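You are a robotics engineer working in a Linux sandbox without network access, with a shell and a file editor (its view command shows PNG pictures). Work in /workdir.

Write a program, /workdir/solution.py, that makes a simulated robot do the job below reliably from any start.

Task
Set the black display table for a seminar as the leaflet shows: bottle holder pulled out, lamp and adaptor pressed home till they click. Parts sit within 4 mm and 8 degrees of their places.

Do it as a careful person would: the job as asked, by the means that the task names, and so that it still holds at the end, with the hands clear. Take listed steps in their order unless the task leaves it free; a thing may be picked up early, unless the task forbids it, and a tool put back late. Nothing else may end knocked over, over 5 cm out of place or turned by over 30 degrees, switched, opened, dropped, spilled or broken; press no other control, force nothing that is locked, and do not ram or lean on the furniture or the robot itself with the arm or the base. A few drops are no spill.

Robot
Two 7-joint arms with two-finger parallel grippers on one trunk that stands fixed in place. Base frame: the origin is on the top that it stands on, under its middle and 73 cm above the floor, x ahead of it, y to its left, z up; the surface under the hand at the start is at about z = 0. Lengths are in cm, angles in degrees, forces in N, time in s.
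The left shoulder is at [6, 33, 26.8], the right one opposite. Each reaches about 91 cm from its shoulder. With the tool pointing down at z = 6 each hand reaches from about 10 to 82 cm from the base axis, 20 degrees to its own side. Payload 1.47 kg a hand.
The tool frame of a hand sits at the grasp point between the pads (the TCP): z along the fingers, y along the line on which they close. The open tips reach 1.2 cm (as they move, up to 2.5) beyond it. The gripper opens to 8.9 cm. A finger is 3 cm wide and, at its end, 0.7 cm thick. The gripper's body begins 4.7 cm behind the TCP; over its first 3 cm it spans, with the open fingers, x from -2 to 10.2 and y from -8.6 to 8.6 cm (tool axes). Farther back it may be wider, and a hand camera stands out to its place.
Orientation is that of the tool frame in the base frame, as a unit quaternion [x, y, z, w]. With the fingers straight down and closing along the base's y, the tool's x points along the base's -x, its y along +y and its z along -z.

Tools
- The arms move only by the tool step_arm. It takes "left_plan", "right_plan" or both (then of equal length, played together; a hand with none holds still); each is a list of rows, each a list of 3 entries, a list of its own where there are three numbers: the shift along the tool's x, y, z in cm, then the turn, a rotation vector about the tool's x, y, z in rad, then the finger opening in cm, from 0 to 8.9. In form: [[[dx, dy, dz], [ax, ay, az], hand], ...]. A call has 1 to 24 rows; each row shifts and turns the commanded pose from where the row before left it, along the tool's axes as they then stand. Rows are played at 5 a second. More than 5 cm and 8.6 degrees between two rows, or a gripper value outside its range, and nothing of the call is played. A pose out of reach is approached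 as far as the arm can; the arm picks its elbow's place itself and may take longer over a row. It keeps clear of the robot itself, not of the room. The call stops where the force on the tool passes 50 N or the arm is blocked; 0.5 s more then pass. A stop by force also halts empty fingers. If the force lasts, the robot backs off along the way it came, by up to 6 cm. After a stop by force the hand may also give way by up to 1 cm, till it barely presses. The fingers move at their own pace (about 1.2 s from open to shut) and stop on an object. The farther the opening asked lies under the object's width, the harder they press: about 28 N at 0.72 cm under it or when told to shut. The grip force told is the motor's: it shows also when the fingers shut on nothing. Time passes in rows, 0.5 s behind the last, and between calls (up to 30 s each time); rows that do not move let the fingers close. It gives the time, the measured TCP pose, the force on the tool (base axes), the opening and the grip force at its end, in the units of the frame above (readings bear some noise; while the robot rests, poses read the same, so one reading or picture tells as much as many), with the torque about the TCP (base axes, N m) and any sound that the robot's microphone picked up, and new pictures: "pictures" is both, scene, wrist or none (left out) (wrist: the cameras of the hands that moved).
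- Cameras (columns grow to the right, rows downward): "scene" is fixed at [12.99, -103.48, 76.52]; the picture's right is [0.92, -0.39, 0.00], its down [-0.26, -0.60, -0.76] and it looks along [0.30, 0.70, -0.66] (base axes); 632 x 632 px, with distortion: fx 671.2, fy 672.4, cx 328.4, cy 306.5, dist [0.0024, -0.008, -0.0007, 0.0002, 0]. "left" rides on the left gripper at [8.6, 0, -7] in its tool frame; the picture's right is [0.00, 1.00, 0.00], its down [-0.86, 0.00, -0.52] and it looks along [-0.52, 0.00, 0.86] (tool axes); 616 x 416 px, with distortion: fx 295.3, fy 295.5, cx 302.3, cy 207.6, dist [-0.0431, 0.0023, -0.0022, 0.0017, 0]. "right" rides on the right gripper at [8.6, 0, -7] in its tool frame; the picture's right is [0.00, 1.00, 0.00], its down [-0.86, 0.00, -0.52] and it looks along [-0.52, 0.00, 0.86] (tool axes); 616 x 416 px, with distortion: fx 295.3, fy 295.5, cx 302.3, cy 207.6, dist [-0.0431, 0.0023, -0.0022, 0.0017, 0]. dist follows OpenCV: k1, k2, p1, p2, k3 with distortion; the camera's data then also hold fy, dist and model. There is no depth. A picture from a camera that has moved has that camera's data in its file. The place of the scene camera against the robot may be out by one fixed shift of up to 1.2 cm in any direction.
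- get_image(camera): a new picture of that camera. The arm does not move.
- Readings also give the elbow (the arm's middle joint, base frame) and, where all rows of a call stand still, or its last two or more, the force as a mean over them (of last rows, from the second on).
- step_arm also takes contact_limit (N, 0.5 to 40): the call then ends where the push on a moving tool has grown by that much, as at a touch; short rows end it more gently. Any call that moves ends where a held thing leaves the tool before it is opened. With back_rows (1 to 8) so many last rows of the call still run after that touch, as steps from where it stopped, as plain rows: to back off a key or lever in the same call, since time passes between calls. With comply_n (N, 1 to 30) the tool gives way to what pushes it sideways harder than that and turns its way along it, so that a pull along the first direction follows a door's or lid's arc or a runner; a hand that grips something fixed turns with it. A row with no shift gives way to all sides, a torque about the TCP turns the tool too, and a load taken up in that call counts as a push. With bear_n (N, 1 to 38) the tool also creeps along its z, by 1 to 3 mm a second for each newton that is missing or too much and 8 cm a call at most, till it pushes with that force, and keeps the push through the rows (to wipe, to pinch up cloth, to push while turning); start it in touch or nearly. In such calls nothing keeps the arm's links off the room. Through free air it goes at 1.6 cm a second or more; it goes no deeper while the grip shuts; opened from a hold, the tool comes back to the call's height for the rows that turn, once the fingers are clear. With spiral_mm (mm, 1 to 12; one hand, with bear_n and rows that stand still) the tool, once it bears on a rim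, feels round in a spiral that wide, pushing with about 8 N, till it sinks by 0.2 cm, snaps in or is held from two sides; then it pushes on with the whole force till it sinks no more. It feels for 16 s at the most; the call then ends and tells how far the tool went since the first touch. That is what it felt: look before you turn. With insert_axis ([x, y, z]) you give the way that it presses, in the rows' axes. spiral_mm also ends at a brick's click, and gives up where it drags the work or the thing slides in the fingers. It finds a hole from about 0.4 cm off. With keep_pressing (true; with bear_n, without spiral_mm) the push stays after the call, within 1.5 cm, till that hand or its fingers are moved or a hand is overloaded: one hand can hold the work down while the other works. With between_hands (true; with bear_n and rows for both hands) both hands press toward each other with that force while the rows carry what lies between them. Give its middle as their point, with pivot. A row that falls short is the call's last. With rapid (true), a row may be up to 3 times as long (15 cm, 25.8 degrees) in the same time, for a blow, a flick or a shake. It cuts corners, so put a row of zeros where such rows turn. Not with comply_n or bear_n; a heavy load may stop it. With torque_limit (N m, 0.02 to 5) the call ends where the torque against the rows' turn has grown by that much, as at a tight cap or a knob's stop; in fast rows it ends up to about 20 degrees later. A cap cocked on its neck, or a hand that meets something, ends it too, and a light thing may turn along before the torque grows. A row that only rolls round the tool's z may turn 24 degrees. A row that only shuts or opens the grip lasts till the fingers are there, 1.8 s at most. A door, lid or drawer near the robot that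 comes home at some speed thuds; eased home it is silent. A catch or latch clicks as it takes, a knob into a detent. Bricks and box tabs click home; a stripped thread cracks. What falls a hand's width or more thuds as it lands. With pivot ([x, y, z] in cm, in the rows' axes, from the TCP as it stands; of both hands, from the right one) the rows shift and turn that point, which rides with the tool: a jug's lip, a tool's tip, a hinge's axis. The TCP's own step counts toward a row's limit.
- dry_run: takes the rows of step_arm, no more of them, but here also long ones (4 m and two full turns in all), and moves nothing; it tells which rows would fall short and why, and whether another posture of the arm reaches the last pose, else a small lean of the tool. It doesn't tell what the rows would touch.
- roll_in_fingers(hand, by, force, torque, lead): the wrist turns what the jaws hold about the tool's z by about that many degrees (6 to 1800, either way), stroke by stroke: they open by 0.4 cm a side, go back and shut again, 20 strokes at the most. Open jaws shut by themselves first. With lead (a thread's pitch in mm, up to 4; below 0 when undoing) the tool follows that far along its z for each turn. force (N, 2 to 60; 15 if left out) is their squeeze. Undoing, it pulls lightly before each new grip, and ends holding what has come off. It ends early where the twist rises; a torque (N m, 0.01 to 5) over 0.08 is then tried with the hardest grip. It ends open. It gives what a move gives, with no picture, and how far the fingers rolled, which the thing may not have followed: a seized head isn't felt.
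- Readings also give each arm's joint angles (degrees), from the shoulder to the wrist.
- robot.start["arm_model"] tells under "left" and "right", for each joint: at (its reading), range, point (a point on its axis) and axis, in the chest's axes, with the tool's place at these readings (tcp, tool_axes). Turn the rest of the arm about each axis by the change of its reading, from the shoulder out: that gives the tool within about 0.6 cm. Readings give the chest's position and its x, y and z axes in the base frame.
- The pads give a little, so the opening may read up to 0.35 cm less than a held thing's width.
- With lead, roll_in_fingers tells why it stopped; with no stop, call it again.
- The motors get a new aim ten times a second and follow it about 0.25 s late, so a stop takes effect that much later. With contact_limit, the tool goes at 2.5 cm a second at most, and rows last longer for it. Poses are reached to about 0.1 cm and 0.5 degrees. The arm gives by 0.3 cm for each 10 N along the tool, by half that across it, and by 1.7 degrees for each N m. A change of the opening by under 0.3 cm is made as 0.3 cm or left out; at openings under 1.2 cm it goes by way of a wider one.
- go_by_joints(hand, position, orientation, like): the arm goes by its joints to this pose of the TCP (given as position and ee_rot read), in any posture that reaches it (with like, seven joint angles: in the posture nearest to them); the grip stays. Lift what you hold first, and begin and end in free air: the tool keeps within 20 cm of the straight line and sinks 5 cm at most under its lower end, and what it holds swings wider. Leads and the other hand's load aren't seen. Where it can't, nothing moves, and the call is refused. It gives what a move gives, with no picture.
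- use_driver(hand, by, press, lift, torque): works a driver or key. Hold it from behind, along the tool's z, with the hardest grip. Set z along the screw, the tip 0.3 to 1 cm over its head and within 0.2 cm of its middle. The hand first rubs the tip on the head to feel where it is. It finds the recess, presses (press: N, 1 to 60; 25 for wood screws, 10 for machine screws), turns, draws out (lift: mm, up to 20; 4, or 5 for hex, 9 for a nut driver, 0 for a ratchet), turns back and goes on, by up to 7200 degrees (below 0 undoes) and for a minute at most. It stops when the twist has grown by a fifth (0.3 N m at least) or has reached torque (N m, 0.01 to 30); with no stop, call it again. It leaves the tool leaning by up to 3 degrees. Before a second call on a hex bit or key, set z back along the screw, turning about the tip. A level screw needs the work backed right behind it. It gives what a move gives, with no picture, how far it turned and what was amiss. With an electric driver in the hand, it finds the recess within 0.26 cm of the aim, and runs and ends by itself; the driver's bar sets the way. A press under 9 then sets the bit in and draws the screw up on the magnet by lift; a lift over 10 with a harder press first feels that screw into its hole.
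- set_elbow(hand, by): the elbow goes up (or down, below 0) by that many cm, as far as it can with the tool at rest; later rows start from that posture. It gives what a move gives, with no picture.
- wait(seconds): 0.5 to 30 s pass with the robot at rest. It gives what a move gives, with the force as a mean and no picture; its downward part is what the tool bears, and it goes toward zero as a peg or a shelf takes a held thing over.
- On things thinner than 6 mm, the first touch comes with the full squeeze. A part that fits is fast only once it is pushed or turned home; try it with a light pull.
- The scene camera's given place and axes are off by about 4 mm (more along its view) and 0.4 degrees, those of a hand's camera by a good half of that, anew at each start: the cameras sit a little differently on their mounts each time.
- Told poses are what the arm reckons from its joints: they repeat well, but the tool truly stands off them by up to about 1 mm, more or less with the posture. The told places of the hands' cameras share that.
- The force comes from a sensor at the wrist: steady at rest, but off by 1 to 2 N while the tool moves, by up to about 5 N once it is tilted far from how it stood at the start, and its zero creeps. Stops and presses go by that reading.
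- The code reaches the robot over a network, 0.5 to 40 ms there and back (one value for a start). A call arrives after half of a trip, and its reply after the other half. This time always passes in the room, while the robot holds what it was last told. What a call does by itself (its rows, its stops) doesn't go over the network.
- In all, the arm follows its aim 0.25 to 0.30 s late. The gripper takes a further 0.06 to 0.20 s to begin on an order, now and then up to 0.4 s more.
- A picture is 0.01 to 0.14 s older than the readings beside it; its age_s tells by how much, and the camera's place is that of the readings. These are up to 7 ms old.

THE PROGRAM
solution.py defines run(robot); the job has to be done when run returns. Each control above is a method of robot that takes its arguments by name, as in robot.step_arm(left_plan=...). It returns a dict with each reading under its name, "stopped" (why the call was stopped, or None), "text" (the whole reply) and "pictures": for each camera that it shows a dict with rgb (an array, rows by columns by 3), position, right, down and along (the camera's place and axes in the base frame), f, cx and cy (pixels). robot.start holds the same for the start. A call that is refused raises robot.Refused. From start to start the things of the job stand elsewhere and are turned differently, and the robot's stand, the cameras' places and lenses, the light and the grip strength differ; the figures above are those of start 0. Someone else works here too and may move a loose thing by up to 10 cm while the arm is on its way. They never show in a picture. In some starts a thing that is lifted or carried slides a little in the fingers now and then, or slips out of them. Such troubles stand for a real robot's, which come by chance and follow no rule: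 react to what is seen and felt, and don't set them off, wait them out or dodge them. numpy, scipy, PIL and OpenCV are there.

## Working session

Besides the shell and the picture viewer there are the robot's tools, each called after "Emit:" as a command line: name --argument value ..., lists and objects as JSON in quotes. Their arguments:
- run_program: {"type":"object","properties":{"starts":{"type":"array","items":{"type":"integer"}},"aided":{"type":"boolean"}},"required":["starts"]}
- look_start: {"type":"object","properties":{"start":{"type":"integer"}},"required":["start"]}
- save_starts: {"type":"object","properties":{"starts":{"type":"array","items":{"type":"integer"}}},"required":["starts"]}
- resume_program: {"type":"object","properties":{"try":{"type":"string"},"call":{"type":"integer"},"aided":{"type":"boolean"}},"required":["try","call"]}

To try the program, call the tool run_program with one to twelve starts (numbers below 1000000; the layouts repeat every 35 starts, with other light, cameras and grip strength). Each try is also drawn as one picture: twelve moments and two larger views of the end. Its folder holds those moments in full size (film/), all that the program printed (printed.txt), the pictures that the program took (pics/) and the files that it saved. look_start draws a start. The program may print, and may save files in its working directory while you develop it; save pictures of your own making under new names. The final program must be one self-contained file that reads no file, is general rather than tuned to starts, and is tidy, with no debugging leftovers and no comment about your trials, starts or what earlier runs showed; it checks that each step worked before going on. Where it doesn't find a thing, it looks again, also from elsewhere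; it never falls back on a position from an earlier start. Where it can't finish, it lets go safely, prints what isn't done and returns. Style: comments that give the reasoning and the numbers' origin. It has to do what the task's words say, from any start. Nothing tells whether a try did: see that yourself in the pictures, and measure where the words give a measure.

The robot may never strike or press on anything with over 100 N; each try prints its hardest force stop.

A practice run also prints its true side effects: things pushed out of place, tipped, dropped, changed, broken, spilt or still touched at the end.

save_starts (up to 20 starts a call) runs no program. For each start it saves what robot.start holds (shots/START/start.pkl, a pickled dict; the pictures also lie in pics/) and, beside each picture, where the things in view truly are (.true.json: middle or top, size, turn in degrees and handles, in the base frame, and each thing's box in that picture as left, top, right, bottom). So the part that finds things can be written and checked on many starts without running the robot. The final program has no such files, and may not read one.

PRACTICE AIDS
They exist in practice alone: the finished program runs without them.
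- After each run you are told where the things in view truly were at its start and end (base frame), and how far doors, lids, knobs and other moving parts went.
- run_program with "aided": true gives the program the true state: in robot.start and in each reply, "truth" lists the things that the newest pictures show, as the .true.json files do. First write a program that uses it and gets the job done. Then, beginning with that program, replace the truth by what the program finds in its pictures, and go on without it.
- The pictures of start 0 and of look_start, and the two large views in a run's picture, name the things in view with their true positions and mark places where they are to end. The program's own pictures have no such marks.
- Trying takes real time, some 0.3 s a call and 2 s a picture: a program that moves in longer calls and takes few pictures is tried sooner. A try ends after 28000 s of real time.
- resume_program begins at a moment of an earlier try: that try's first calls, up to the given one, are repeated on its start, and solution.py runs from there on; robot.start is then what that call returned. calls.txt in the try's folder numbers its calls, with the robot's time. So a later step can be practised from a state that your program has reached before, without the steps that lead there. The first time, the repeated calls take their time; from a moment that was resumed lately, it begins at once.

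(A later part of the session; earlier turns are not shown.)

```bash
cd /workdir; cat src/40_parts*
```

```text
# ---------------------------------------------------------------------------
# The things of the job. Sizes were measured with the hand cameras and by touch.
# ---------------------------------------------------------------------------

# The table's frame: origin on the worktop under the middle of its front edge,
# x away from the robot, y to the left.
TOP = 6.7                      # height of the table's top
POCKET = (9.92, 6.85)          # for the pen block; its rim stands 0.2 proud
SOCKET = (10.42, -10.11)       # for the adaptor; its plate stands 0.3 proud
LAMP_FOOT = (9.92, -22.29)     # for the post; its rim stands 0.2 proud
SLOT_X, LONG_SLOT_Y, SHORT_SLOT_Y = 2.74, -1.49, -18.43
SLOT_WIDTH, SLOT_DEPTH = 1.46, 1.3
HOLDER_Y, HOLDER_TRAVEL = 18.35, 8.6
HOLDER_HOLE = 4.4              # the middle of its hole, behind its front
BLOCK_HOLES = (-1.6, 1.6)
HUB = 5.6                      # the lamp head's socket lies this far along its x
STAND, REST = 1.2, 0.85        # heights of what stands in a wooden stand, or in the adaptor's rest
COLLARS = ((3.0, 4.5), (2.8, -4.7), (-3.2, -4.7))   # on the marker board: the post's, and the markers'
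WEDGE = 33                     # degrees by which a device leans in its slot
ALL_ROUND = range(0, 360, 30)
ROLLS = (0, 12, -12)
HEAD_PAINTS, HEAD_GRIPS = ["white", "white", "cream"], [(-1.5, 0, 0), (-4.5, 0, 0), (5.5, 0, 0)]
PHONE_GRIPS = [(0, 0, 1.5), (0, 0, 4.5), (0, 0, -3)]
SPARE = 1.2       # the fingers open this much wider than what they take or leave
VIEW_RISE = 9.0   # from this far above a grip, the camera has the part in its middle

WORKTOP = Box((-60, -200, -20), (200, 200, 0))
# Other jobs stand to both sides, with leaflets of their own at the back. There are walls
# behind the bench and at its left end; far to the right, nothing is known to be free.
SURROUNDINGS = [Box((-15, 42, 0), (5, 46, 4)), Box((-15, 46, 0), (45, 110, 7)), Box((13, 53, 0), (45, 110, 35)),
                Box((-15, -110, 0), (45, -47, 7)), Box((10, -110, 0), (45, -49, 35)),
                Box((42, -200, 0), (60, 200, 200)), Box((-200, 114, 0), (60, 200, 200)),
                Box((-200, -200, 0), (60, -90, 200))]


def centred(size, corner=0.0):
    return Box(-np.array(size) / 2, np.array(size) / 2, corner)


# A way to take a part: the width held, and the tool's pose in the part's frame.
# A rough grip serves to move the part, but not to fit it.
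Grip = collections.namedtuple("Grip", "cost width tool rough")


def cost_of(option):
    return option.cost


def grips_from_above(point, yaws, width, bite, cost=0.0, rough=False, shifts=(0,), rolls=(0,), lean=45):
    """Grips whose tips reach bite under the point. To keep off things beside the part,
    the tool may shift or pitch between the pads, or roll a little against them;
    it then stays higher, so that the tips' corners go no deeper."""
    grips = []
    for yaw, shift, roll, pitch in itertools.product(yaws, shifts, rolls, range(-lean, lean + 1, 15)):
        higher = 1.5 * abs(np.sin(np.radians(pitch))) + (width + SPARE) / 2 * abs(np.sin(np.radians(roll)))
        tool = (at(*point) @ at(0, 0, -bite / 2) @ turn("z", yaw) @ at(shift, 0, 0) @ DOWN
                @ turn("x", roll) @ at(0, 0, bite / 2 - higher) @ turn("y", pitch) @ at(0, 0, -tip_reach(width)))
        grips.append(Grip(cost + abs(pitch) / 10 + abs(roll) / 4 + 1.5 * abs(shift), width, tool, rough or roll != 0))
    return grips


# A way for a part to rest: how it is then turned, the height of its middle,
# the faces that it shows to the sky, and the grips that take it so.
Stance = collections.namedtuple("Stance", "turned level faces grips")
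ON_SIDE, ON_OTHER_SIDE, ON_EDGE, UPSIDE_DOWN = turn("x", 90), turn("x", -90), turn("y", 90), turn("x", 180)
ABOUT_FACE = turn("z", 180)
THIN = (STAND, 0, TOP)   # a thin part's floors: it begins in a stand, but may land on its end anywhere
DEVICE = (*THIN, 3, TOP - SLOT_DEPTH)   # a device also on its stand's top, or in its slot


class Part:
    """A thing, with its pose once it has been found. The frame of a loose part lies
    in its middle, z up as it stands; floors are the heights on which it can stand so.
    flips are turns that leave its outline the same, and tell weighs a picture's evidence for one."""

    def __init__(self, name, shape, boxes, grips=(), alike=(0,), floors=(0, TOP), tell=None, flips=(ABOUT_FACE,)):
        self.name, self.shape, self.boxes, self.floors = name, shape, boxes, floors
        self.tell, self.flips = tell, [np.eye(4), *flips]
        self.stances = [Stance(np.eye(4), -boxes[0].low[2], shape and shape.faces, sorted(grips, key=cost_of))]
        self.alike = [turn("z", yaw) for yaw in alike]   # turns that leave it the same
        self.pose = None
        self.lost = None    # its pose when it was last lost sight of
        self.stand = None   # its pose in its wooden stand, once it has been taken from there
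        self.shots = []     # the pictures that it was found in, till its ends are told apart
        self.mirages = []   # places at which it seemed to be, but the fingers shut on nothing

    def may_lie(self, turns, paints, points, others=()):
        """Add stances in which it may land after a fall. It is then taken at one of the points, or
        roughly at one of the others, with the tips 0.25 cm over the surface or as deep as they go."""
        for turned in turns:
            corners = self.boxes[0].placed(turned).corners
            size, grips, done = np.ptp(corners, axis=0), [], set()
            for point, (across, yaws) in itertools.product([*points, *others], [(1, (0, 180)), (0, (90, 270))]):
                width, spot = size[across], np.r_[carry(turned, point)[:2].round(2), corners[:, 2].max()]
                spot[across] = 0
                # A finger under its foot would be in the way at its seat; a flat part has no foot.
                rough = (abs(turned[across, 2]) > 0.5 and width > size.min()) or point in others
                if width < WIDE - SPARE and (across, *spot) not in done:
                    done.add((across, *spot))
                    grips += grips_from_above(spot, yaws, width, min(size[2] - 0.25, 4.2), 1 + rough, rough, lean=60)
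            self.stances.append(Stance(turned, -corners[:, 2].min(), self.shape.faces_lying(turned, paints), sorted(
                (grip._replace(tool=inverse(turned) @ grip.tool) for grip in grips), key=cost_of)))
        return self

    def likeness(self, pose, stance):
        """The cosine of the angle by which the pose is tilted out of the stance."""
        return max((pose @ alike)[2, :3] @ stance.turned[2, :3] for alike in self.alike)

    @property
    def stance(self):
        return max(self.stances, key=functools.partial(self.likeness, self.pose))

    def strayed(self, pose):
        """How far across the bench its foot would have gone since it was lost, from 0 to 1 for 10 cm."""
        if self.lost is None:
            return 0.0
        foot = self.boxes[0].corners[::2]
        return min(1.0, *(length((carry(pose @ alike, foot) - carry(self.lost, foot))[:, :2]).mean() / 10 for alike in self.alike))

    def is_mirage(self, pose):
        return any(length(place_of(pose) - place) < 1.5 for place in self.mirages)

    def turn_by(self, flip):
        """Apply the flip. Of the like poses that result, keep the one that its stance's grips are for."""
        self.pose = self.pose @ flip
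        top = self.stance.turned[2, :3]
        self.pose = max((self.pose @ alike for alike in self.alike), key=lambda pose: round(pose[2, :3] @ top, 3))

    @property
    def is_thin(self):
        return STAND in self.floors

    @property
    def up(self):
        """The way by which a hand comes to it and lifts it: straight up, unless it leans."""
        return self.pose[:3, :3] @ self.stance.turned[2, :3]

    def spheres(self):
        return np.vstack([box.spheres() for box in self.boxes])

    def offset(self, pose):
        """Distance and angle between the part and pose, turns that leave it the same aside."""
        if len(self.alike) == len(ALL_ROUND):
            return gap(self.pose, pose)[0], np.degrees(np.arccos(min(1.0, self.pose[:3, 2] @ pose[:3, 2])))
        return min((gap(self.pose @ alike, pose) for alike in self.alike), key=lambda both: both[1])

    def is_end_on(self, tool):
        """Whether it is long and lies along the hand's gaze, which then cannot tell where it ends."""
        return self.boxes[0].low[0] < -3.2 and abs(self.pose[:3, 1] @ tool[:3, 1]) > 0.7

    def stands_at(self, floor):
        return self.pose is not None and self.pose[2, 2] > 0.9 and abs(self.pose[2, 3] + self.boxes[0].low[2] - floor) < 0.3

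    def placed(self):
        return [] if self.pose is None else [box.placed(self.pose) for box in self.boxes]


def gap_at_hub(pose, shot, boxes):
    """The lamp head's side shows a gap between its socket and its diffuser, 3.5 cm from
    the middle. Gives how much more that place stands out than its like at the other end."""
    eye = carry(inverse(pose), shot.eye)
    points = carry(pose, [[[(end * (x + dx), 1.25 * np.sign(eye[1]), z) for dx in (-0.3, 0, 0.3) for z in (-0.7, -0.4)]
                           for x in (1.8, 3.5, 5.2)] for end in (1, -1)])
    if abs(eye[1]) < 0.25 * eye[2] or not shot.sees(points.reshape(-1, 3), boxes).all():
        return 0.0
    colours = pick(shot.smooth, shot.project(points)).mean(axis=2)
    contrast = length(np.diff(colours, axis=1)).sum(axis=1) / (length(colours).mean(axis=1) + 25)
    return contrast[0] - contrast[1]


def red_back(pose, shot, boxes):
    """The phone's back is red. At a glancing angle it only mirrors the room, as its screen does."""
    side = unit(shot.eye - place_of(pose)) @ pose[:3, 1]
    points = carry(pose, [(x, 0.4 * np.sign(side), z) for x in (-2, -1, 0, 1, 2) for z in (-3, -1, 1, 3, 5)])
    points = points[shot.sees(points, boxes)]
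    if abs(side) < 0.4 or len(points) < 4:
        return 0.0
    return np.sign(side) * (np.percentile(pick(shot.painted("red"), shot.project(points)), 70) - 0.4)


def showing(features, body):
    """A tell that counts the points of a part's small features that are seen, less those
    that are not although the Box body leaves them in view."""
    def tell(pose, shot, boxes):
        found = fit(features, pose, [shot], boxes + [body.placed(pose)], spread(0.05, 0.05, 0.05), leaps=0)
        return (found.support - 0.3) * found.count / 15
    return tell


def make_parts():
    holes = [Mark(ring(0.73, 2.15, hole), "dark") for hole in BLOCK_HOLES]
    pins = [Piece.rod([(0.2, -2.95), (0.2, -1.25)], "light", x) for x in (-0.95, 0.95)]
    port = [Mark(oblong(0, 0, 2.98, 0.82, 0.28), "dark")]
    # The tablet has its screen in a white frame on one side, and a grey pad on the other.
    sides = [Mark(carry(ON_SIDE, oblong(0, 0, 0.44, 19.2, 12)), "dark", (0, -1, 0)),
             Mark(carry(ON_OTHER_SIDE, oblong(0, 0.75, 0.5, 5.55, 5.55)), None, (0, 1, 0))]
    # The lamp head is a bar, with a socket and a diffuser under it.
    head = Shape([Piece.box((-6.9, -1.3, 0.2), (6.9, 1.3, 1), "white", 0.15),
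                  Piece.box((4.3, -1.3, -1), (6.9, 1.3, 0.2), "white"), Piece.box((-6.5, -1.1, -1), (2.7, 1.1, 0.2))],
                 [Mark(carry(UPSIDE_DOWN, oblong(x, 0, 1, *size)), paint, -UP)
                  for x, size, paint in ((HUB, (1.25, 1.25), "dark"), (-1.9, (9.2, 2.2), "cream"))],
                 [Mark(oblong(0, 0, 1, 13.8, 2.6), "white")])

    def marker(name):
        return Part(name, Shape([Piece.rod([(0.68, 2.1), (0.66, 5.74), (0.54, 5.86)], "purple"),
                                 Piece.rod([(0.7, -5.85), (0.7, 2.1)], "white")],
                                [Mark(ring(0.7, 2.1), "purple", normal=None)], [Mark(ring(0.65, 5.6), "purple")]),
                    [centred((1.4, 1.4, 11.8), 0.7)],
                    grips_from_above((0, 0, 5.9), ALL_ROUND, 1.4, 3.2), ALL_ROUND, floors=THIN
                    ).may_lie([ON_SIDE], ["purple", "white"], [(0, 0, 3), (0, 0, 0.5), (0, 0, 4.8)], [(0, 0, -2.5), (0, 0, -4.8)])

    def edge_grips(top):
        return [grip for bite, cost in ((3.2, 0), (2, 2.5)) for grip in grips_from_above((0, 0, top), (0, 180), 0.8, bite, cost)]

    parts = [
        Part("table",
             Shape(marks=[Mark(oblong(*POCKET, TOP + 0.2, 4.15, 6.95), "light"),
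                          Mark(oblong(*SOCKET, TOP + 0.15, 8.39, 8.39), "white"),
                          Mark(oblong(*LAMP_FOOT, TOP + 0.2, 2.11, 2.11), "light"),
                          Mark(oblong(SLOT_X, LONG_SLOT_Y, TOP, SLOT_WIDTH, 23.41), "dark"),
                          Mark(oblong(SLOT_X, SHORT_SLOT_Y, TOP, SLOT_WIDTH, 8.43), "dark")],
                   faces=[Mark(oblong(7.5, 0, TOP, 15, 54.6), "black"), Mark(oblong(*SOCKET, TOP, 8.4, 8.4), "white")],
                   spacing=0.4),
             [Box((0, -27.3, 4.9), (40.2, 27.3, TOP), corner=3)]),
        # The leaflet's frame lies under the middle of its lower edge; it leans back by 27 degrees.
        Part("leaflet",
             Shape(marks=[Mark([(5.4, 21, TOP + 10.7), (0, 21, TOP + 0.1), (0, -21, TOP + 0.1), (5.4, -21, TOP + 10.7)],
                               "white", normal=(-0.89, 0, 0.45), closed=False)], spacing=0.8),
             [Box((0, -21, 0), (1, 21, 29.7), pose=at(0, 0, TOP) @ turn("y", 27)),
              Box((7, -21, TOP), (19.3, 21, TOP + 14))]),
        # The holder's frame is the table's, moved to the holder's middle line and out with it.
        Part("bottle holder",
             Shape([Piece.box((-1.7, -1.02, 5.3), (-0.15, 1.02, 7.25), "green", 0.2)],
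                   [Mark(ring(3.05, 6.2, HOLDER_HOLE, count=48))]),
             [Box((0, -4.1, 0.8), (11.6, 4.1, 6.2)), Box((-1.75, -1, 5.3), (0, 1, 7.25))],
             grips_from_above((-2.05, 0, 7.1), (0, 180), 2.0, 1.9)),
        Part("marker board", None, [Box((-6, -7, -1.8), (6, 7, STAND - 1.8))]
             + [centred((2.6, 2.6, 3.6)).placed(at(x, y)) for x, y in COLLARS]),
        Part("device block", None, [centred((17, 9, 3))]),
        Part("adaptor rest", Shape([Piece.box((-3.2, -2.2, -1.25), (3.2, 2.2, 1.25))],
                                   faces=[Mark(oblong(0, 0, 1.25, 6.4, 4.4), "timber")]),
             [centred((6.4, 4.4, 2.5))], alike=(0, 180), floors=[0]),
        Part("pen block",
             Shape([Piece.box((-3, -1.6, -2.2), (3, 1.6, 2.15), "green", 0.1)], holes,
                   [Mark(oblong(0, 0, 2.2, 6, 3.2), "green")]),
             [centred((6, 3.2, 4.4))],
             grips_from_above((0, 0, 2.2), (0, 180), 3.2, 1.8, shifts=(0, 1.5, -1.5), rolls=ROLLS)
             + grips_from_above((0, 0, 2.2), (90, 270), 6.0, 1.8, cost=0.7, shifts=(0, 1, -1)), (0, 180),
             tell=showing(Shape(marks=holes), centred((5, 2.2, 3.4))), flips=[UPSIDE_DOWN]
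             ).may_lie([ON_SIDE, ON_EDGE, UPSIDE_DOWN], ["green"], [(0, 0, 0.9), (0, 0, 1.6)], [(-2, 0, -1), (2, 0, -1)]),
        marker("first marker"), marker("second marker"),
        Part("adaptor",
             Shape([Piece.box((-2.15, -1.47, -1.25), (2.15, 1.47, 2.97), "blue", 0.5), *pins], port,
                   [Mark(oblong(0, 0, 2.7, 4.4, 3), "blue")]),
             [centred((4.4, 3, 5.9))],
             grips_from_above((0, 0, 2.95), (0, 180), 3.0, 2.8, shifts=(0, 1, -1))
             + grips_from_above((0, 0, 2.95), (0, 180), 3.0, 1.8, cost=1.5, shifts=(0, 1, -1), rolls=ROLLS)
             + grips_from_above((0, 0, 2.95), (90, 270), 4.4, 2.8, cost=0.7, shifts=(0, 0.7, -0.7)),
             (0, 180), floors=(0, REST, TOP),
             tell=showing(Shape(pins, port, spacing=0.2), Box((-2, -1.3, -1.1), (2, 1.3, 2.6))),
             flips=[at(0, 0, 0.86) @ turn("y", angle) @ at(0, 0, -0.86) for angle in (90, 180, 270)]
             ).may_lie([ON_SIDE, ON_EDGE, UPSIDE_DOWN], ["blue"], [(0, 0, 0.5), (0, 0, 1.5)], [(-1.3, 0, 0.5), (1.3, 0, 0.5)]),
        Part("lamp post",
             Shape([Piece.box((-0.6, -0.6, -8.5), (0.6, 0.6, 8.5), None, 0.05)],
                   [Mark(oblong(0, 0, 8.5, 1.2, 1.2))], [Mark(oblong(0, 0, 8.5, 1.2, 1.2), "white")]),
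             [centred((1.2, 1.2, 17))],
             grips_from_above((0, 0, 8.5), (0, 90, 180, 270), 1.2, 3.5), (0, 90, 180, 270), floors=THIN
             ).may_lie([ON_SIDE], ["white"], [(0, 0, 3), (0, 0, -1), (0, 0, 7)], [(0, 0, -4), (0, 0, -7)]),
        Part("lamp head", head, [centred((13.8, 2.6, 2))],
             grips_from_above((5.3, 0, 1), (0, 180), 2.6, 1.6, rolls=ROLLS)
             + [grip for x in (3, 0.5, -2.5, -5) for grip in
                grips_from_above((x, 0, 1), (0, 180), 2.6, 1.6, cost=abs(x) / 3, rough=True, rolls=ROLLS)],
             tell=lambda pose, *more: (gap_at_hub if pose[2, 2] > 0.9 else showing(head, centred((9, 1, 1))))(pose, *more)
             ).may_lie([ON_SIDE, ON_OTHER_SIDE], HEAD_PAINTS, [(1.5, 0, 0)], HEAD_GRIPS
             ).may_lie([ON_EDGE, UPSIDE_DOWN], HEAD_PAINTS, [], HEAD_GRIPS),
        Part("bottle",
             Shape([Piece.rod([(1.51, 6.85), (1.51, 8.3), (1.43, 8.38)], "teal"),
                    Piece.rod([(2.35, -8.3), (2.9, -7.75), (2.9, 1.7), (2.5, 3.6), (1.8, 5.4), (1.25, 6.85)])],
                   [Mark(ring(1.51, 6.85), "teal", normal=None)], [Mark(ring(1.55, 8.1), "teal")]),
             [Box((-2.9, -2.9, -8.3), (2.9, 2.9, 3.7), 2.9), Box((-2.3, -2.3, 1.7), (2.3, 2.3, 6.3), 2.3),
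              Box((-1.55, -1.55, 5.2), (1.55, 1.55, 8.3), 1.55)],
             grips_from_above((0, 0, 8.3), ALL_ROUND, 3.1, 1.8), ALL_ROUND
             ).may_lie([ON_SIDE], ["teal", "water"], [(0, 0, -0.5), (0, 0, 1)], [(0, 0, -3.5)]),
        # The devices' screens face along their -y.
        Part("tablet",
             Shape([Piece.box((-10.5, -0.44, -6.9), (10.5, 0.38, 7.05), None, (0.8, 0.2, 0.8))],
                   faces=[Mark(oblong(0, 0, 6.8, 21, 0.8), "white")], spacing=0.5),
             [centred((21.3, 1, 13.8))], edge_grips(6.9),
             floors=DEVICE, tell=showing(Shape(marks=sides), centred((19, 0.2, 12)))),
        Part("phone",
             Shape([Piece.box((-3.35, -0.36, -7), (3.35, 0.4, 7.03), None, (0.85, 0.2, 0.85))],
                   faces=[Mark(oblong(0, 0, 5.5, 6.8, 0.8), "red")]),
             [centred((6.8, 0.8, 14))], edge_grips(7),
             floors=DEVICE, tell=red_back, flips=[ABOUT_FACE, UPSIDE_DOWN, UPSIDE_DOWN @ ABOUT_FACE]
             ).may_lie([ON_SIDE], ["red"], [], PHONE_GRIPS).may_lie([ON_OTHER_SIDE], ["black"], [], PHONE_GRIPS)]
    return {part.name: part for part in parts}


class Seat:
    """Where a part goes: its pose when home, in the frame of the thing that takes it.
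    It enters by depth. A device in a slot then comes to lean back. For a thin part,
    ledge is how far before its seat the table's top is bare, to try its length on."""

    def __init__(self, part, base, home, depth, clicks=False, leans=False, ledge=0.0):
        self.part, self.base, self.home = part, base, home
        self.depth, self.clicks, self.leans, self.ledge = depth, clicks, leans, ledge
        self.clicked = False

    def leaned(self, degrees):
        """Turned about the slot's middle, with the lower corner kept on the slot's floor."""
        pivot = at(0, 0, self.part.boxes[0].low[2] + self.depth / 2)
        return (self.base.pose @ self.home @ at(0, 0, 0.5 * np.sin(np.radians(degrees)))
                @ pivot @ turn("x", -degrees) @ inverse(pivot))

    @classmethod
    def stop(cls, part, table, pose):
        """A place for the part to wait: its wooden stand, or just a surface."""
        return cls(part, table, inverse(table.pose) @ pose, 2.4 if pose is part.stand else 0.0)

    @property
    def pose(self):
        """Where the hand brings the part. At 6 degrees a device is sure to tip the
        right way, and the hand keeps off the lamp."""
        return self.leaned(6 if self.leans else 0)

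    @property
    def rest(self):
        """Where the part ends. A device wedges in its slot."""
        return self.leaned(WEDGE if self.leans else 0)

    def is_near(self, pose):
        return self.base.pose is not None and min(gap(pose, self.rest)[0], gap(pose, self.pose)[0]) < 2.5

    @property
    def filled(self):
        """A device can sit anywhere along its slot, so there the task's 4 mm are checked with
        0.7 mm to spare. Else a part is held to its place by its hole, or is far from it."""
        if self.part.pose is None or self.base.pose is None or (self.clicks and not self.clicked):
            return False
        distance, angle = self.part.offset(self.rest)
        centred = not self.leans or abs(place_of(inverse(self.rest) @ self.part.pose)[0]) < 0.33
        return centred and distance < 0.7 and angle < 8

    def parting(self, tool, width):
        """The tool poses and openings by which the hand leaves the part. A device is
        let down on the nearer finger, which backs off to 0.5 cm behind its top edge and 1.5 cm under it."""
        if not self.leans:
            # A finger that lies under the part has to come out from there first.
            out = [tool @ at(0, 0, -5)] * int(abs(tool[2, 1]) > 0.5)
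            return [(pose, width + SPARE) for pose in (tool, *out, raised([tool, *out][-1], VIEW_RISE))]
        upright = self.leaned(0) @ inverse(self.pose) @ tool
        back = self.base.pose[:3, 0] * (7.0 / 2 - 8.0)
        end = at(*back) @ raised(upright, self.leaned(0)[2, 3] + self.part.boxes[0].high[2] - 1.6 - upright[2, 3])
        return [(tool, width + 0.6), (end, 7.0), (raised(end, VIEW_RISE), 7.0)]


def make_seats(parts):
    """The seats, in the leaflet's order."""
    table, block, post = parts["table"], parts["pen block"], parts["lamp post"]
    seats = [Seat(block, table, flat(*POCKET, 90, 6.9), 2.2)]
    seats += [Seat(parts[name], block, at(hole, 0, 4.45), 3.65)
              for name, hole in zip(("first marker", "second marker"), BLOCK_HOLES)]
    seats += [Seat(parts["adaptor"], table, flat(*SOCKET, 90, 8.3), 1.65, clicks=True),
              Seat(post, table, flat(*LAMP_FOOT, 0, 12.7), 2.7, clicks=True, ledge=2.2),
              Seat(parts["lamp head"], post, flat(0, 0, -90, 8.3) @ at(-HUB, 0, 0), 1.2, clicks=True),
              Seat(parts["bottle"], parts["bottle holder"], at(HOLDER_HOLE, 0, 9.5), 5.0),
              Seat(parts["tablet"], table, flat(SLOT_X, LONG_SLOT_Y, 90, TOP - SLOT_DEPTH + 6.9),
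                   SLOT_DEPTH, leans=True, ledge=1.5),
              Seat(parts["phone"], table, flat(SLOT_X, SHORT_SLOT_Y, 90, TOP - SLOT_DEPTH + 7),
                   SLOT_DEPTH, leans=True, ledge=1.5)]
    return {seat.part.name: seat for seat in seats}
```

```bash
cd /workdir; cat src/70_sight*
```

```text
# ---------------------------------------------------------------------------
# Looking
# ---------------------------------------------------------------------------

# A look at a point from distance cm, the tool turned by yaw. At a pitch of 15 degrees
# the camera looks down steeply, at -10 from 41 degrees off the vertical.
View = collections.namedtuple("View", "hands point yaw distance pitch", defaults=[15])

# Each hand looks over its side of the table and of the worktop, from four directions.
TOUR = [View(["right"], (6, -28, 6), -70, 40), View(["right"], (3, -14, 6), 180, 36),
        View(["right"], (2, -10, 6), 70, 36), View(["right"], (-8, -15, 6), 0, 38),
        View(["left"], (12, 30, 6), 70, 40), View(["left"], (3, 10, 6), 180, 36),
        View(["left"], (3, 8, 6), -70, 36), View(["left"], (-6, 22, 6), 10, 38)]
OVERVIEW = [View(HANDS, (5, -14, 9), 0, 36), View(HANDS, (3, 10, 9), 0, 36), View(HANDS, (5, -6, 9), 180, 38)]
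REACH = Box((-32, -49, 0), (32, 49, 0))   # where this job's things can be, in the table's frame
STANDS = ("marker board", "device block", "adaptor rest")
SEEN, PLAIN = 0.4, 0.55   # support from which a fit counts, and from which no better one is sought


def best_fit(shape, poses, shots, spreads):
    """The best of the fits of a large shape that begin at these poses, or None if it does not show."""
    fits = [fit(shape, pose, shots, [], spreads, leaps=3) for pose in poses]
    return max((found for found in fits if found.support > SEEN and found.count > 40),
               key=lambda found: found.support, default=None)


class Sight:
    """Keeps the scene's poses true to what the hands' cameras show."""

    def __init__(self, scene):
        self.scene, self.parts, self.table = scene, scene.parts, scene.table

    def boxes(self, *without):
        """All that may hide a thing from a camera."""
        boxes = [box for part in self.parts.values() if part not in without for box in part.placed()]
        return boxes + [box.placed(arm.pose @ arm.hold) for arm in self.scene.arms
                        if arm.held and arm.held not in without for box in arm.held.boxes]

    def take(self, views, frame=np.eye(4)):
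        """The pictures from those of the views that an arm can get to, or near."""
        shots = []
        for view in views:
            obstacles = self.scene.obstacles()
            arms = sorted((arm for arm in self.scene.arms if arm.hand in view.hands), key=lambda arm: arm.is_parked)
            for aside, arm in itertools.product((0, 20, -20, 40, -40), arms):
                turned = turn("z", view.yaw + aside) @ DOWN @ turn("y", view.pitch)
                found = arm.posture([viewpoint(turned, carry(frame, view.point), view.distance)], obstacles, hand_spheres(WIDE))
                with contextlib.suppress(Blocked):
                    if found:
                        self.scene.go(arm, found[0], WIDE)
                        shots.append(arm.look())
                        break
        return shots

    # -- The first look round -----------------------------------------------

    def survey(self):
        shots = self.find_table()
        shots += self.take(TOUR, self.table.pose)
        # Seen from all sides, the table cannot be misplaced by what hides part of it from one.
        table = self.fit_table(shots)
        self.table.pose = calibrate(self.table.shape, table.pose if table else self.table.pose, shots, self.boxes(self.table))
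        self.balance(shots)
        leaflet, holder = self.parts["leaflet"], self.parts["bottle holder"]
        leaflet.pose = fit(leaflet.shape, leaflet.pose, shots, [], spread(0.3, 0.5, yaw=1)).pose
        holder.pose = self.table.pose @ at(0, HOLDER_Y)
        # Tall things first, as they hide the low ones.
        names = ("tablet", "phone", "bottle", "first marker", "second marker", "lamp post",
                 "pen block", "lamp head", "adaptor")
        missing = [self.parts[name] for name in names if not self.locate(self.parts[name], shots)]
        self.search(missing, shots=shots)
        if self.parts["adaptor rest"].pose is None:
            self.locate(self.parts["adaptor rest"], shots)

    def fit_table(self, shots):
        """The table's Fit, or None. A thing before its socket plate makes it seem to lie to one side."""
        seen = sightings(self.table.shape.faces, range(-15, 16, 3), Box((0, -75, 0), (60, 55, 0)), 0, shots, [])
        return best_fit(self.table.shape, [pose @ at(0, y) for pose, _ in seen[:2] for y in (0, -3, 3)], shots,
                        spread(0.8, 0.8, yaw=1.5))

    def find_table(self):
        """Find the table and the leaflet on it from high up, clear of whatever stands there."""
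        leaflet, shots = self.parts["leaflet"], []
        for wide in (22, 8, 36):
            shots += self.take([View(["left"], (26, wide, 6), 0, 50, 18), View(["right"], (26, -wide, 6), 0, 50, 18)])
            table = self.fit_table(shots)
            # The leaflet stands somewhere behind the socket.
            sheet = table and best_fit(leaflet.shape, [table.pose @ at(x, y) for x in (16, 19, 22) for y in range(-9, 10, 3)],
                                       shots, spread(1, 1.5, yaw=5))
            if sheet:
                self.table.pose, leaflet.pose = table.pose, sheet.pose
                return shots
        raise Trouble("the table with its leaflet is not to be seen")

    def balance(self, shots):
        """Take each camera's colour cast out by the white socket plate."""
        plate = carry(self.table.pose @ at(*SOCKET), [(x, y, TOP + 0.3) for x in (-3.2, 3.2) for y in range(-3, 4)])
        boxes = self.boxes(self.table)
        for arm in self.scene.arms:
            whites = [colour for shot in shots if shot.camera is arm.camera
                      for colour in pick(shot.smooth, shot.project(plate))[shot.sees(plate, boxes)]]
            if whites:
                arm.camera.gain = 200 / np.median(whites, axis=0)

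    # -- Finding a part wherever it is ---------------------------------------

    def guesses(self, part, stance, shots, fallen):
        """Poses that the part may have in this stance, each with its merit."""
        upright = stance is part.stances[0]
        outline = np.vstack([face.corners for face in stance.faces]) * [1, 1, 0]
        # The outline is tried in turns that move its ends by 0.6 cm.
        yaws = np.arange(0, min(180, 360 / len(part.alike)) if upright else 360, np.degrees(0.6 / length(outline).max()))
        # A square face does not tell to which side of it the rest of a lying part is.
        middle = outline.mean(axis=0)
        sides = [at(*middle) @ turn("z", yaw) @ at(*-middle) @ stance.turned
                 for yaw in ([0] if upright else range(0, 360, 90 if np.ptp(outline, axis=0).max() < 8 else 180))]
        floors = part.floors if upright else (0, TOP, *[STAND] * part.is_thin)
        for floor in floors if fallen or not part.is_thin else [STAND]:
            for pose, merit in sightings(stance.faces, yaws, REACH.placed(self.table.pose), floor + stance.level,
                                         shots, self.boxes(part)):
                yield from ((pose @ side, merit) for side in sides)
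        if upright and fallen and (seat := self.scene.seats[part.name]).base.pose is not None:
            yield from ((pose, 0.7) for pose in [seat.rest, seat.leaned(0)][:1 + seat.leans])
        if upright and part.stand is not None:
            yield part.stand, 0.7
        if upright and part.name == "lamp post":
            # It is thin and grey, and easily missed; but it shares a board with the markers.
            yield from ((board @ at(*COLLARS[0], STAND + stance.level - board[2, 3]), 0.7) for board in self.boards())

    def has_room(self, part, pose):
        """Only in its own seat or in a stand can a part be sunk into another thing."""
        if part.name in self.scene.seats and self.scene.seats[part.name].is_near(pose):
            return True
        stands = [self.parts[name] for name in STANDS if part.name not in STANDS]
        return Obstacles([WORKTOP, *self.boxes(part, *stands)]).clearances(moved_spheres(pose, part.spheres)).min() > -0.4

    def contacts(self, part, pose):
        """How high over the part's lowest point other things come near enough to hold it."""
        spheres = moved_spheres(pose, part.spheres)
        near = self.scene.obstacles(part).clearances(spheres).min(axis=1) < 0.6
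        return (spheres[:, 2] - spheres[:, 2].min())[near]

    def fit_fallen(self, part, level, shots, boxes):
        """The level fit, or a tilted one that is better: by little if something props it up,
        else by far. None if the part would float."""
        tilted = fit(part.shape, level.pose, shots, boxes, spread(0.5, 0.5, 0.7, 6, 6, 4), leaps=3) if level.support < 0.9 else level
        # The pictures tell height poorly, but nothing sinks into the surfaces.
        sunk = -self.scene.obstacles().clearances(moved_spheres(tilted.pose, part.spheres))[:, :2].min()
        tilted = tilted._replace(pose=raised(tilted.pose, sunk * (0 < sunk < 0.6)))
        props = self.contacts(part, tilted.pose)
        if len(props) and tilted.support > level.support + (0.06 if props.max() > 0.8 else 0.25):
            return tilted
        return level if len(self.contacts(part, level.pose)) else None

    def locate(self, part, shots, fallen=False):
        """Find the part in these pictures. Unless it may have fallen, it is taken
        to stand if so it plainly can."""
        part.pose, part.shots, boxes, fits = None, shots, self.boxes(part), []
        # One picture shows an outline of two to three times the part's length; more than that is asked.
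        enough = 3.5 * length(part.boxes[0].high - part.boxes[0].low) / part.shape.spacing
        for stance in part.stances:
            for pose, merit in self.guesses(part, stance, shots, fallen):
                found = fit(part.shape, pose, shots, boxes, spread(0.5, 0.5, yaw=5))
                if fallen:
                    found = self.fit_fallen(part, found, shots, boxes)
                # Pale edges lie about everywhere, so a lying part has to show plainly.
                shows = found and found.support > (SEEN if found.pose[2, 2] > 0.99 else PLAIN) and found.count > enough
                if shows and self.has_room(part, found.pose) and not part.is_mirage(found.pose):
                    fits.append((found.support * merit, found))
            if not fallen and any(found.support > PLAIN for _, found in fits):
                break
        if fits:
            # Of the fits at the likeliest place, the one that explains the most edges.
            likeliest = max(fits, key=lambda both: both[0])[1].pose
            part.pose = max((found for _, found in fits if gap(found.pose, likeliest)[0] < 2.5),
                            key=lambda found: (found.support - 0.35) * found.count).pose
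        return bool(fits)

    def missing(self, shots, parts):
        """Those of the parts that these pictures should show in their places, and do not."""
        fits = [(part, fit(part.shape, part.pose, shots, self.boxes(part), spread(0.3, 0.3, yaw=3)))
                for part in parts if part.pose is not None]
        return [part for part, found in fits if found.count > 60 and found.support < 0.25]

    def search(self, parts, shots=(), fallen=False):
        """Look for the parts from more and more sides: where they were, then all over."""
        shots, rounds = list(shots), [TOUR[:4], TOUR[4:]]
        rounds += [[view._replace(yaw=view.yaw + 50, pitch=5) for view in views] for views in rounds]
        for part in parts:
            if part.pose is not None:
                x, y, _ = place_of(inverse(self.table.pose) @ part.pose)
                rounds.insert(0, [View(HANDS, (x, y, 4), yaw, 36, 5) for yaw in (0, 90, 180, 270)])
                part.pose, part.lost = None, part.pose
        for views in rounds:
            if parts:
                shots += self.take(views, self.table.pose)
                # What moved one part may have moved others.
                parts = parts + self.missing(shots, self.scene.loose)
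                for part in parts:
                    part.pose = None
                parts = [part for part in parts if not self.locate(part, shots, fallen)]
        if parts:
            raise Trouble(f"the {parts[0].name} is not to be seen")
        self.place_stands()
        for part in self.scene.loose:
            if part.tell and part.shots and part.pose is not None:
                self.tell_ends(part)

    def tell_ends(self, part):
        """Settle which way round the part is, with looks from its sides if need be."""
        def weigh(shots):
            return np.array([sum(part.tell(part.pose @ flip, shot, self.boxes(part)) for shot in shots) for flip in flips])

        flips = [flip for flip in part.flips if flip is part.flips[0] or (
            self.has_room(part, part.pose @ flip) and any(part.likeness(part.pose @ flip, stance) > 0.7 for stance in part.stances))]
        heading = yaw_of(part.pose @ inverse(part.stance.turned))
        views = [View(HANDS, place_of(part.pose), heading + yaw, distance, pitch) for yaw, distance, pitch in
                 [(90, 36, -5), (-90, 36, -5), (90, 32, -20), (-90, 32, -20), (0, 32, -20), (180, 32, -20)]]
        # A part that falls or topples tends to leave its foot where it was.
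        evidence = weigh(part.shots) - [part.strayed(part.pose @ flip) for flip in flips]
        while views and (evidence > evidence.max() - 1.4).sum() > 1:
            evidence = evidence + weigh(self.take([views.pop(0)]))
        part.turn_by(flips[evidence.argmax()])
        part.shots = []

    def place_stands(self):
        """The wooden stands are placed by what stands in them, while all of that does."""
        tablet, phone, post, adaptor = (self.parts[name] for name in ("tablet", "phone", "lamp post", "adaptor"))
        if tablet.stands_at(STAND) and phone.stands_at(STAND):
            x, y, _ = place_of(tablet.pose + phone.pose) / 2
            self.parts["device block"].pose = flat(x, y, yaw_of(tablet.pose), 1.5)
        if post.stands_at(STAND) and (boards := self.boards()):
            self.parts["marker board"].pose = min(boards, key=lambda board: gap(board, post.pose)[0])
        if adaptor.stands_at(REST):
            self.parts["adaptor rest"].pose = flat(*place_of(adaptor.pose)[:2], yaw_of(adaptor.pose), 1.25)

    def boards(self):
        """The two ways in which the marker board may lie under both markers."""
        markers = self.parts["first marker"], self.parts["second marker"]
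        if not all(marker.stands_at(STAND) for marker in markers):
            return []
        one, two = (place_of(marker.pose) for marker in markers)
        row = flat(*(one + two)[:2] / 2, np.degrees(np.arctan2(*(two - one)[1::-1])), 1.8)
        return [row @ turn("z", yaw) @ at(*-np.mean(COLLARS[1:], axis=0)) for yaw in (0, 180)]

    # -- Close looks --------------------------------------------------------

    def check(self, part, arm):
        """Refit a resting part from where the hand is. Gives False if it is seen to be gone."""
        found = fit(part.shape, part.pose, [arm.look()], self.boxes(part),
                    spread(0 if part.is_end_on(arm.pose) else 0.25, 0.25, yaw=3), level_frame(part.pose))
        if found.support > SEEN and found.count > 15:
            part.pose = found.pose
        return found.support > SEEN or found.count <= 15

    def confirm(self, seat, arm):
        """Whether the part that the arm has just left rests in its seat. Failing a good
        view from where the hand is, it looks from across; a device shows both ends only so."""
        part, shots = seat.part, [] if seat.leans and seat.part.is_end_on(arm.pose) else [arm.look()]
        # Only a hole can hold a part aslant.
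        spreads = (spread(0.3, 0.05, 0.05, roll=3, yaw=0.3) if seat.leans else
                   spread(0.15, 0.15, 0.05, 1.5, 1.5, 2) if seat.depth else spread(0.3, 0.3, yaw=3))
        foot = level_frame(part.pose @ at(0, 0, part.boxes[0].low[2] + seat.depth / 2))
        across = yaw_of(part.pose) % 180 - 90
        for yaw in (None, across, across + 180):
            if yaw is not None:
                shots += self.take([View(HANDS, place_of(part.pose), yaw, 30)])
            found = fit(part.shape, part.pose, shots, self.boxes(part), spreads, foot, leaps=2)
            if found.support > SEEN and found.count > 15:
                part.pose = at(*-self.drift(seat, shots)) @ found.pose
                return True
        return False

    def fit_held(self, arm, shot, spreads, leaps=0, slid=0.0):
        """Fit the held part. The pads keep it centred and square between them."""
        # The frame lies in the pads' plane, its z as far up as that allows.
        x, _, z = arm.pose[2, :3]
        frame = arm.pose @ turn("y", np.degrees(np.arctan2(x, z)))
        pose = raised(arm.pose @ arm.hold, -slid * frame[2, 2], frame[:3, 2])
        return fit(arm.held.shape, pose, [shot], self.boxes(arm.held), spreads, frame, leaps)

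    def settle_hold(self, arm):
        """See where along the pads the part is, while it still rests at a known height."""
        found = self.fit_held(arm, arm.look(), spread(0 if arm.held.is_end_on(arm.pose) else 0.1, 0.02))
        if found.support > SEEN and found.count > 15:
            arm.hold = inverse(arm.pose) @ found.pose

    def in_hand(self, arm, shot):
        """See whether the part has slid down in the fingers. One picture tells depth
        poorly, so that is believed only where it fits clearly better."""
        firm = self.fit_held(arm, shot, spread(0.02, 0.02, 0.02))
        slid = max((self.fit_held(arm, shot, spread(0.05, 0.02, 0.4, pitch=1), 2, down) for down in (0, 0.8, 1.6, 2.4)),
                   key=lambda found: found.support * (found.count > 15))
        if slid.support > max(SEEN, firm.support + 0.08) and slid.count > 15:
            arm.hold = inverse(arm.pose) @ slid.pose

    def aim(self, arm, seat):
        """Refit the held part, and give the shift to be added to its way into the seat.
        A device, seen edge-on, would only be misjudged."""
        shot = arm.look()
        if not seat.leans:
            self.in_hand(arm, shot)
        return self.drift(seat, [shot])

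    def drift(self, seat, shots):
        """How far the seat lies in these pictures from where it is thought to be:
        the hand stands up to 1 mm off its reading, and its camera with it."""
        guide = self.table if seat.base.name == "lamp post" else seat.base
        place = place_of(seat.pose)
        found = fit(guide.shape, guide.pose, shots, self.boxes(guide), spread(0.1, 0.1, yaw=0.1), at(*place))
        if found.support > SEEN and found.count > 15:
            return carry(found.pose @ inverse(guide.pose), place) - place
        return np.zeros(3)
```

```bash
cd /workdir; cat src/55_motion*
```

```text
# ---------------------------------------------------------------------------
# Moving an arm
# ---------------------------------------------------------------------------

# The hand's camera: its place in the tool frame, and the way that it looks.
LENS, GAZE = np.array([8.56, 0.0, -7.0]), np.array([-0.518, 0.0, 0.856])
SWINGS = (0, 30, -30, 60, -60)   # elbow postures that are tried, as joint 3's angle
ROOM = 1.5        # cm kept from everything in joint moves, which end up to 2 degrees off in posture
SHY = 3.0         # the robot may refuse a joint move that comes nearer than this to its guard zones
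SLIDE = 2.5       # how far a part may slide down in the fingers on its way
SKY = 21.0        # nothing loose is taller than the 18.2 cm post; an empty hand stays above this
CARRY = 9.0       # a part is carried low, 2 cm over the table's top, so that a fall does little harm
# How far each joint can move the hand, cm for a rad: sets how finely a move is checked.
LEVERS = np.array([65, 65, 45, 50, 25, 30, 13.0])
# Joints 2 to 6 with the hand down, 30 cm out from the shoulder and 45 cm high: it swings over all.
TUCKED = np.radians([-28, 0, 104, 0, 104])
STIFFNESS = 30.0  # N for each cm that the arm gives along the tool


def viewpoint(like, point, distance):
    """The tool pose, turned as like, whose camera has the point in its middle."""
    pose = like.copy()
    pose[:3, 3] = point - like[:3, :3] @ (LENS + distance * GAZE)
    return pose


def stations(poses, pace, degrees=8):
    """Poses along the straight legs between the given ones, pace cm apart at most."""
    way = [poses[0]]
    for one, two in zip(poses, poses[1:]):
        distance, angle = gap(one, two)
        count = int(max(distance / pace, angle / degrees)) + 1
        way += [between(one, two, k / count) for k in range(1, count + 1)]
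    return np.array(way)


class Arm:
    def __init__(self, rig, hand):
        self.rig, self.hand = rig, hand
        self.chain = Chain(rig.reading, hand)
        self.camera = Camera()
        self.asked = min(WIDE, self.opening)
        self.held = None       # the part in the hand,
        self.hold = None       # its pose in the tool frame,
        self.width = None      # and the opening that it was taken with
        self.trail = []        # the postures by which it came to where it is

    def read(self, name):
        return self.rig.reading[f"{self.hand}_{name}"]

    @property
    def pose(self):
        pose = at(*self.read("position"))
        pose[:3, :3] = Rotation.from_quat(self.read("ee_rot")).as_matrix()
        return pose

    @property
    def joints(self):
        return np.radians(self.read("joint angles"))

    @property
    def opening(self):
        return self.read("opening")

    @property
    def force(self):
        return np.array(self.read("wrist_force"))

    @property
    def is_empty(self):
        """Whether the fingers have shut on where the held part was."""
        return self.opening < self.width - 0.4

    @property
    def other(self):
        return self.rig.arms[HANDS[self.hand == "left"]]

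    def outline(self):
        """The hand and what it holds, as spheres in the tool frame."""
        spheres = hand_spheres(round(self.opening, 1))
        if not self.held:
            return spheres
        slid = inverse(self.pose) @ raised(self.pose @ self.hold, -SLIDE)
        return np.vstack([spheres, *moved_spheres(np.array([self.hold, slid]), self.held.spheres)])

    def spheres(self):
        tool, points, axes = self.chain.forward(self.joints)
        return np.vstack([self.chain.link_spheres(points, axes), moved_spheres(tool, self.outline())])

    def surroundings(self):
        """The robot's parts that may hide things from this hand's camera, as spheres."""
        links = self.chain.link_spheres(*self.chain.forward(self.joints)[1:])
        others = self.other.spheres()
        return np.vstack([links[NEAR_LINKS], others[others[:, 3] > 1], MAST])

    def parked(self):
        """The posture in which this arm is out of the other's way: turned so far back
        that its bulging shoulder faces outward, and leaning back from the worktop."""
        return np.radians([-160, 12, 0, 70, 0, 58, 0])

    def clearances(self, postures, obstacles, outline, partner, finest=0.0):
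        """For each posture: the least distance to the room or to the robot's guard zones, that to
        the latter alone, and the height of the outline's lowest point. partner is the other arm's
        spheres. Only the outline's spheres from the radius finest up count against the room."""
        tools, points, axes = self.chain.forward(np.atleast_2d(postures))
        links, hand = self.chain.link_spheres(points, axes), moved_spheres(tools, outline)
        moving = np.concatenate([links[:, COLUMN.stop:], hand], axis=1)
        clear = obstacles.clearances(moving[:, moving[0, :, 3] >= finest]).reshape(len(moving), -1).min(axis=1)
        # The robot halts up to 2.2 cm from these spheres of its columns and mast, and up to
        # 3.3 cm from those of the other arm. A centimetre of each is left to the callers' margins.
        arm = partner[COLUMN.stop:][partner[COLUMN.stop:, 3] > 0.7]
        own = np.minimum.reduce([sphere_gaps(moving, np.vstack([MAST, partner[COLUMN]])) - 1.3,
                                 sphere_gaps(hand, links[:, COLUMN]) - 1.3, sphere_gaps(moving, arm) - 2.4,
                                 sphere_gaps(hand, links[:, NEAR_LINKS]),
                                 sphere_gaps(links[:, FAR_LINKS], links[:, :6]) + 1.5])
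        return np.minimum(clear, own), own, (hand[..., 2] - hand[..., 3]).min(axis=1)

    def posture(self, poses, obstacles, outline, load=np.zeros((0, 4))):
        """Joints for the first of the tool poses, with room all round for outline and
        load, from which the arm can slide on through the others while the other arm is
        parked. Gives the joints and the worst strain, or None."""
        loaded = np.vstack([outline, load])
        if obstacles.clearances(moved_spheres(poses[0], loaded)).min() < ROOM:
            return None
        partner = self.other.chain.link_spheres(*self.other.chain.forward(self.other.parked)[1:])
        for swing in SWINGS:
            way = [self.chain.solve(poses[0], swing)]
            for pose in poses[1:]:
                way.append(None if way[-1] is None else self.chain.follow(pose, way[-1]))
            if any(joints is None or self.chain.room(joints) < JOINT_ROOM for joints in way):
                continue
            # Further on, the hand goes near things on purpose: only its larger spheres count.
            clear, own, _ = self.clearances(way, obstacles, outline, partner, finest=3)
            if clear.min() >= 1 and self.clearances(way[0], obstacles, loaded, partner)[0][0] >= ROOM:
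                return way[0], max(map(self.chain.strain, way)) + 1.5 * step_up(own.min(), SHY, 1)
        return None

    def waypoints(self, end, rise, over, sideways):
        """Copies of the posture end that are raised and drawn in, or also moved 10 cm to each
        side. rise takes the hand to the height at which it travels, and over above all."""
        chain, tool = self.chain, self.chain.forward(end)[0]
        outward = (place_of(tool) - chain.shoulder) * [1, 1, 0]
        shifts = [lift * UP + (radius * unit(outward) - outward if radius else 0) for lift, radius in dict.fromkeys(
            [(rise, 0), (over, 0), (over + 9, 0), (rise, 32), (over, 32), (over + 9, 40), (over / 2, 28)])]
        if sideways:
            shifts += [shift for lift in (rise, over) for shift in ring(10, lift, count=6)]
        copies = [chain.follow(at(*shift) @ tool, end) for shift in shifts if length(shift) > 1]
        return ([copy for copy in copies if copy is not None and chain.room(copy) > JOINT_ROOM]
                + [np.r_[chain.sense * np.arctan2(outward[1], outward[0]), TUCKED, end[6]]])

    def route(self, goal, obstacles, sideways=False):
        """Postures that lead to goal by straight joint moves, else None. The way is
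        searched through the waypoints of both ends, and the way that the arm came.
        Flying too low costs extra, and so does carrying a part high."""
        outline, partner, chain = self.outline(), self.other.spheres(), self.chain
        height = CARRY if self.held else SKY
        nodes = [self.joints, goal]
        ends, _, lowest = self.clearances(np.array(nodes), obstacles, outline, partner)
        for end, low in zip(nodes[:2], lowest):
            nodes += self.waypoints(end, max(height + 1 - low, 0), max(SKY + 1 - low, 0), sideways)
        # The hand may have to roll before or after a long leg, rather than on it.
        most = len(nodes) + 14
        for one, two in itertools.combinations(nodes[2:], 2):
            if abs(one[6] - two[6]) > 0.5 and gap(chain.forward(one)[0], chain.forward(two)[0])[0] > 15:
                nodes += [np.r_[one[:6], two[6]], np.r_[two[:6], one[6]]][:max(0, most - len(nodes))]
        nodes += self.trail

        def price(i, j):
            span = np.abs(nodes[j] - nodes[i]) @ LEVERS
            way = np.linspace(nodes[i], nodes[j], int(span / 3) + 3)
            clear, own, low = self.clearances(way, obstacles, outline, partner)
            # An end that lies in a tight place may be left or reached, but no closer.
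            need = min([ROOM] + [ends[k] - 0.15 for k in (i, j) if k < 2])
            if clear.min() < need:
                return None
            sideways = length(np.diff(chain.forward(way)[0][:, :2, 3], axis=0))
            wrong = 12 * step_up(low[1:], height, height - 3) + bool(self.held) * np.maximum(low[1:] - height, 0) / 4
            return (25 + span + sideways @ wrong + 25 * max(0, 3.5 - clear[1:-1].min())
                    + 15 * max(0, SHY - own[1:-1].min()))

        # Lazy shortest path: a leg is checked only once its bare length makes it the best.
        queue, done = [(0.0, 0.0, True, [0])], set()
        while queue:
            _, spent, checked, path = heapq.heappop(queue)
            if path[-1] in done:
                continue
            rest = np.abs(goal - nodes[path[-1]]) @ LEVERS
            if not checked:
                cost = price(*path[-2:])
                if cost is not None:
                    heapq.heappush(queue, (spent + cost + rest, spent + cost, True, path))
                continue
            if path[-1] == 1:
                return [nodes[i] for i in path[1:]]
            done.add(path[-1])
            for j in set(range(len(nodes))) - done:
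                guess = 25 + (np.abs(nodes[j] - nodes[path[-1]]) + np.abs(goal - nodes[j])) @ LEVERS
                heapq.heappush(queue, (spent + guess, spent, False, path + [j]))
        return None

    def travel(self, goal, obstacles):
        """Go to the posture goal through free air."""
        way = self.route(goal, obstacles) or self.route(goal, obstacles, sideways=True)
        if way is None:
            raise Blocked(f"no free way for the {self.hand} arm")
        self.trail = [self.joints, *way]
        for node in way:
            # Hops of 45 degrees at most keep the robot's own joint move on the checked line.
            start = self.joints
            hops = int(np.abs(node - start)[:6].max() / np.radians(45)) + 1
            for joints in np.linspace(start, node, hops + 1)[1:]:
                self.hop(joints)

    def hop(self, joints):
        """One straight joint move. If the robot will not make it, rows trace the same line."""
        tool = self.chain.forward(joints)[0]
        try:
            stopped = self.rig.call("go_by_joints", hand=self.hand, position=place_of(tool).tolist(),
                                    orientation=Rotation.from_matrix(tool[:3, :3]).as_quat().tolist(),
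                                    like=np.degrees(joints).tolist())["stopped"]
        except Blocked:
            count = int(np.degrees(np.abs(joints - self.joints)).max() / 6) + 2
            stopped = self.slide(*self.chain.forward(np.linspace(self.joints, joints, count)[1:])[0])
        if stopped and "force" in stopped:
            raise Struck(f"the {self.hand} hand hit something")
        if stopped or gap(self.pose, tool)[0] > 1.5:
            raise Blocked(f"the {self.hand} arm did not arrive: {stopped}")

    @property
    def is_parked(self):
        return np.abs(self.joints - self.parked).max() < 0.15

    def park(self, obstacles):
        if not self.is_parked:
            self.travel(self.parked, obstacles)

    def play(self, rows, **options):
        """Play rows, as many calls as they take. Gives why they stopped, or None."""
        for first in range(0, len(rows), 24):
            reply = self.rig.call("step_arm", **{f"{self.hand}_plan": rows[first:first + 24]}, **options)
            if reply["stopped"]:
                return reply["stopped"]
        return None

    def slide(self, *poses, pace=2.0, opening=None, **options):
        """Move the tool along straight lines through the poses, pace cm a row,
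        while the fingers go evenly to opening."""
        way = stations([self.pose, *poses], pace, min(3 * pace + 1, 8))
        steps = [inverse(one) @ two for one, two in zip(way, way[1:])]
        openings = np.linspace(self.asked, self.asked if opening is None else opening, len(way))[1:]
        self.asked = float(openings[-1])
        stopped = self.play([[place_of(step).tolist(), rotation_vector(step).tolist(), float(opening)]
                             for step, opening in zip(steps, openings)], **options)
        if not stopped and gap(self.pose, way[-1])[0] > 1.0:
            raise Blocked(f"the {self.hand} hand fell short of its aim")
        return stopped

    def nudge(self, shift):
        """Shift the aim of a hand that bears on something, and so may not follow."""
        self.play([[(shift @ self.pose[:3, :3]).tolist(), [0, 0, 0], self.asked]])

    def stand(self, count=1, **options):
        return self.play([[[0, 0, 0], [0, 0, 0], self.asked]] * count, **options)

    def grip(self, opening):
        opening = float(np.clip(opening, 0, WIDE))
        if abs(opening - self.asked) > 0.1:
            self.asked = opening
            self.stand()

    def look(self):
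        # The arm trails its aim by 0.3 s and a picture is up to 0.14 s old: let it settle.
        self.rig.call("wait", seconds=0.5)
        picture = self.rig.call("get_image", camera=self.hand)["pictures"][self.hand]
        return Shot(picture, self.camera, self.pose, self.opening, self.surroundings())


class Rig:
    """The robot, with its newest readings and the sounds that it has heard."""

    def __init__(self, robot):
        self.robot, self.reading = robot, dict(robot.start)
        self.clicks = 0
        self.arms = {hand: Arm(self, hand) for hand in HANDS}

    def call(self, control, **arguments):
        try:
            reply = getattr(self.robot, control)(**arguments)
        except self.robot.Refused as refusal:
            raise Blocked(f"{control} was refused: {refusal}") from refusal
        self.reading.update(reply)
        self.clicks += any(sound in str(reply.get("heard")) for sound in ("snap", "click"))
        return reply
```

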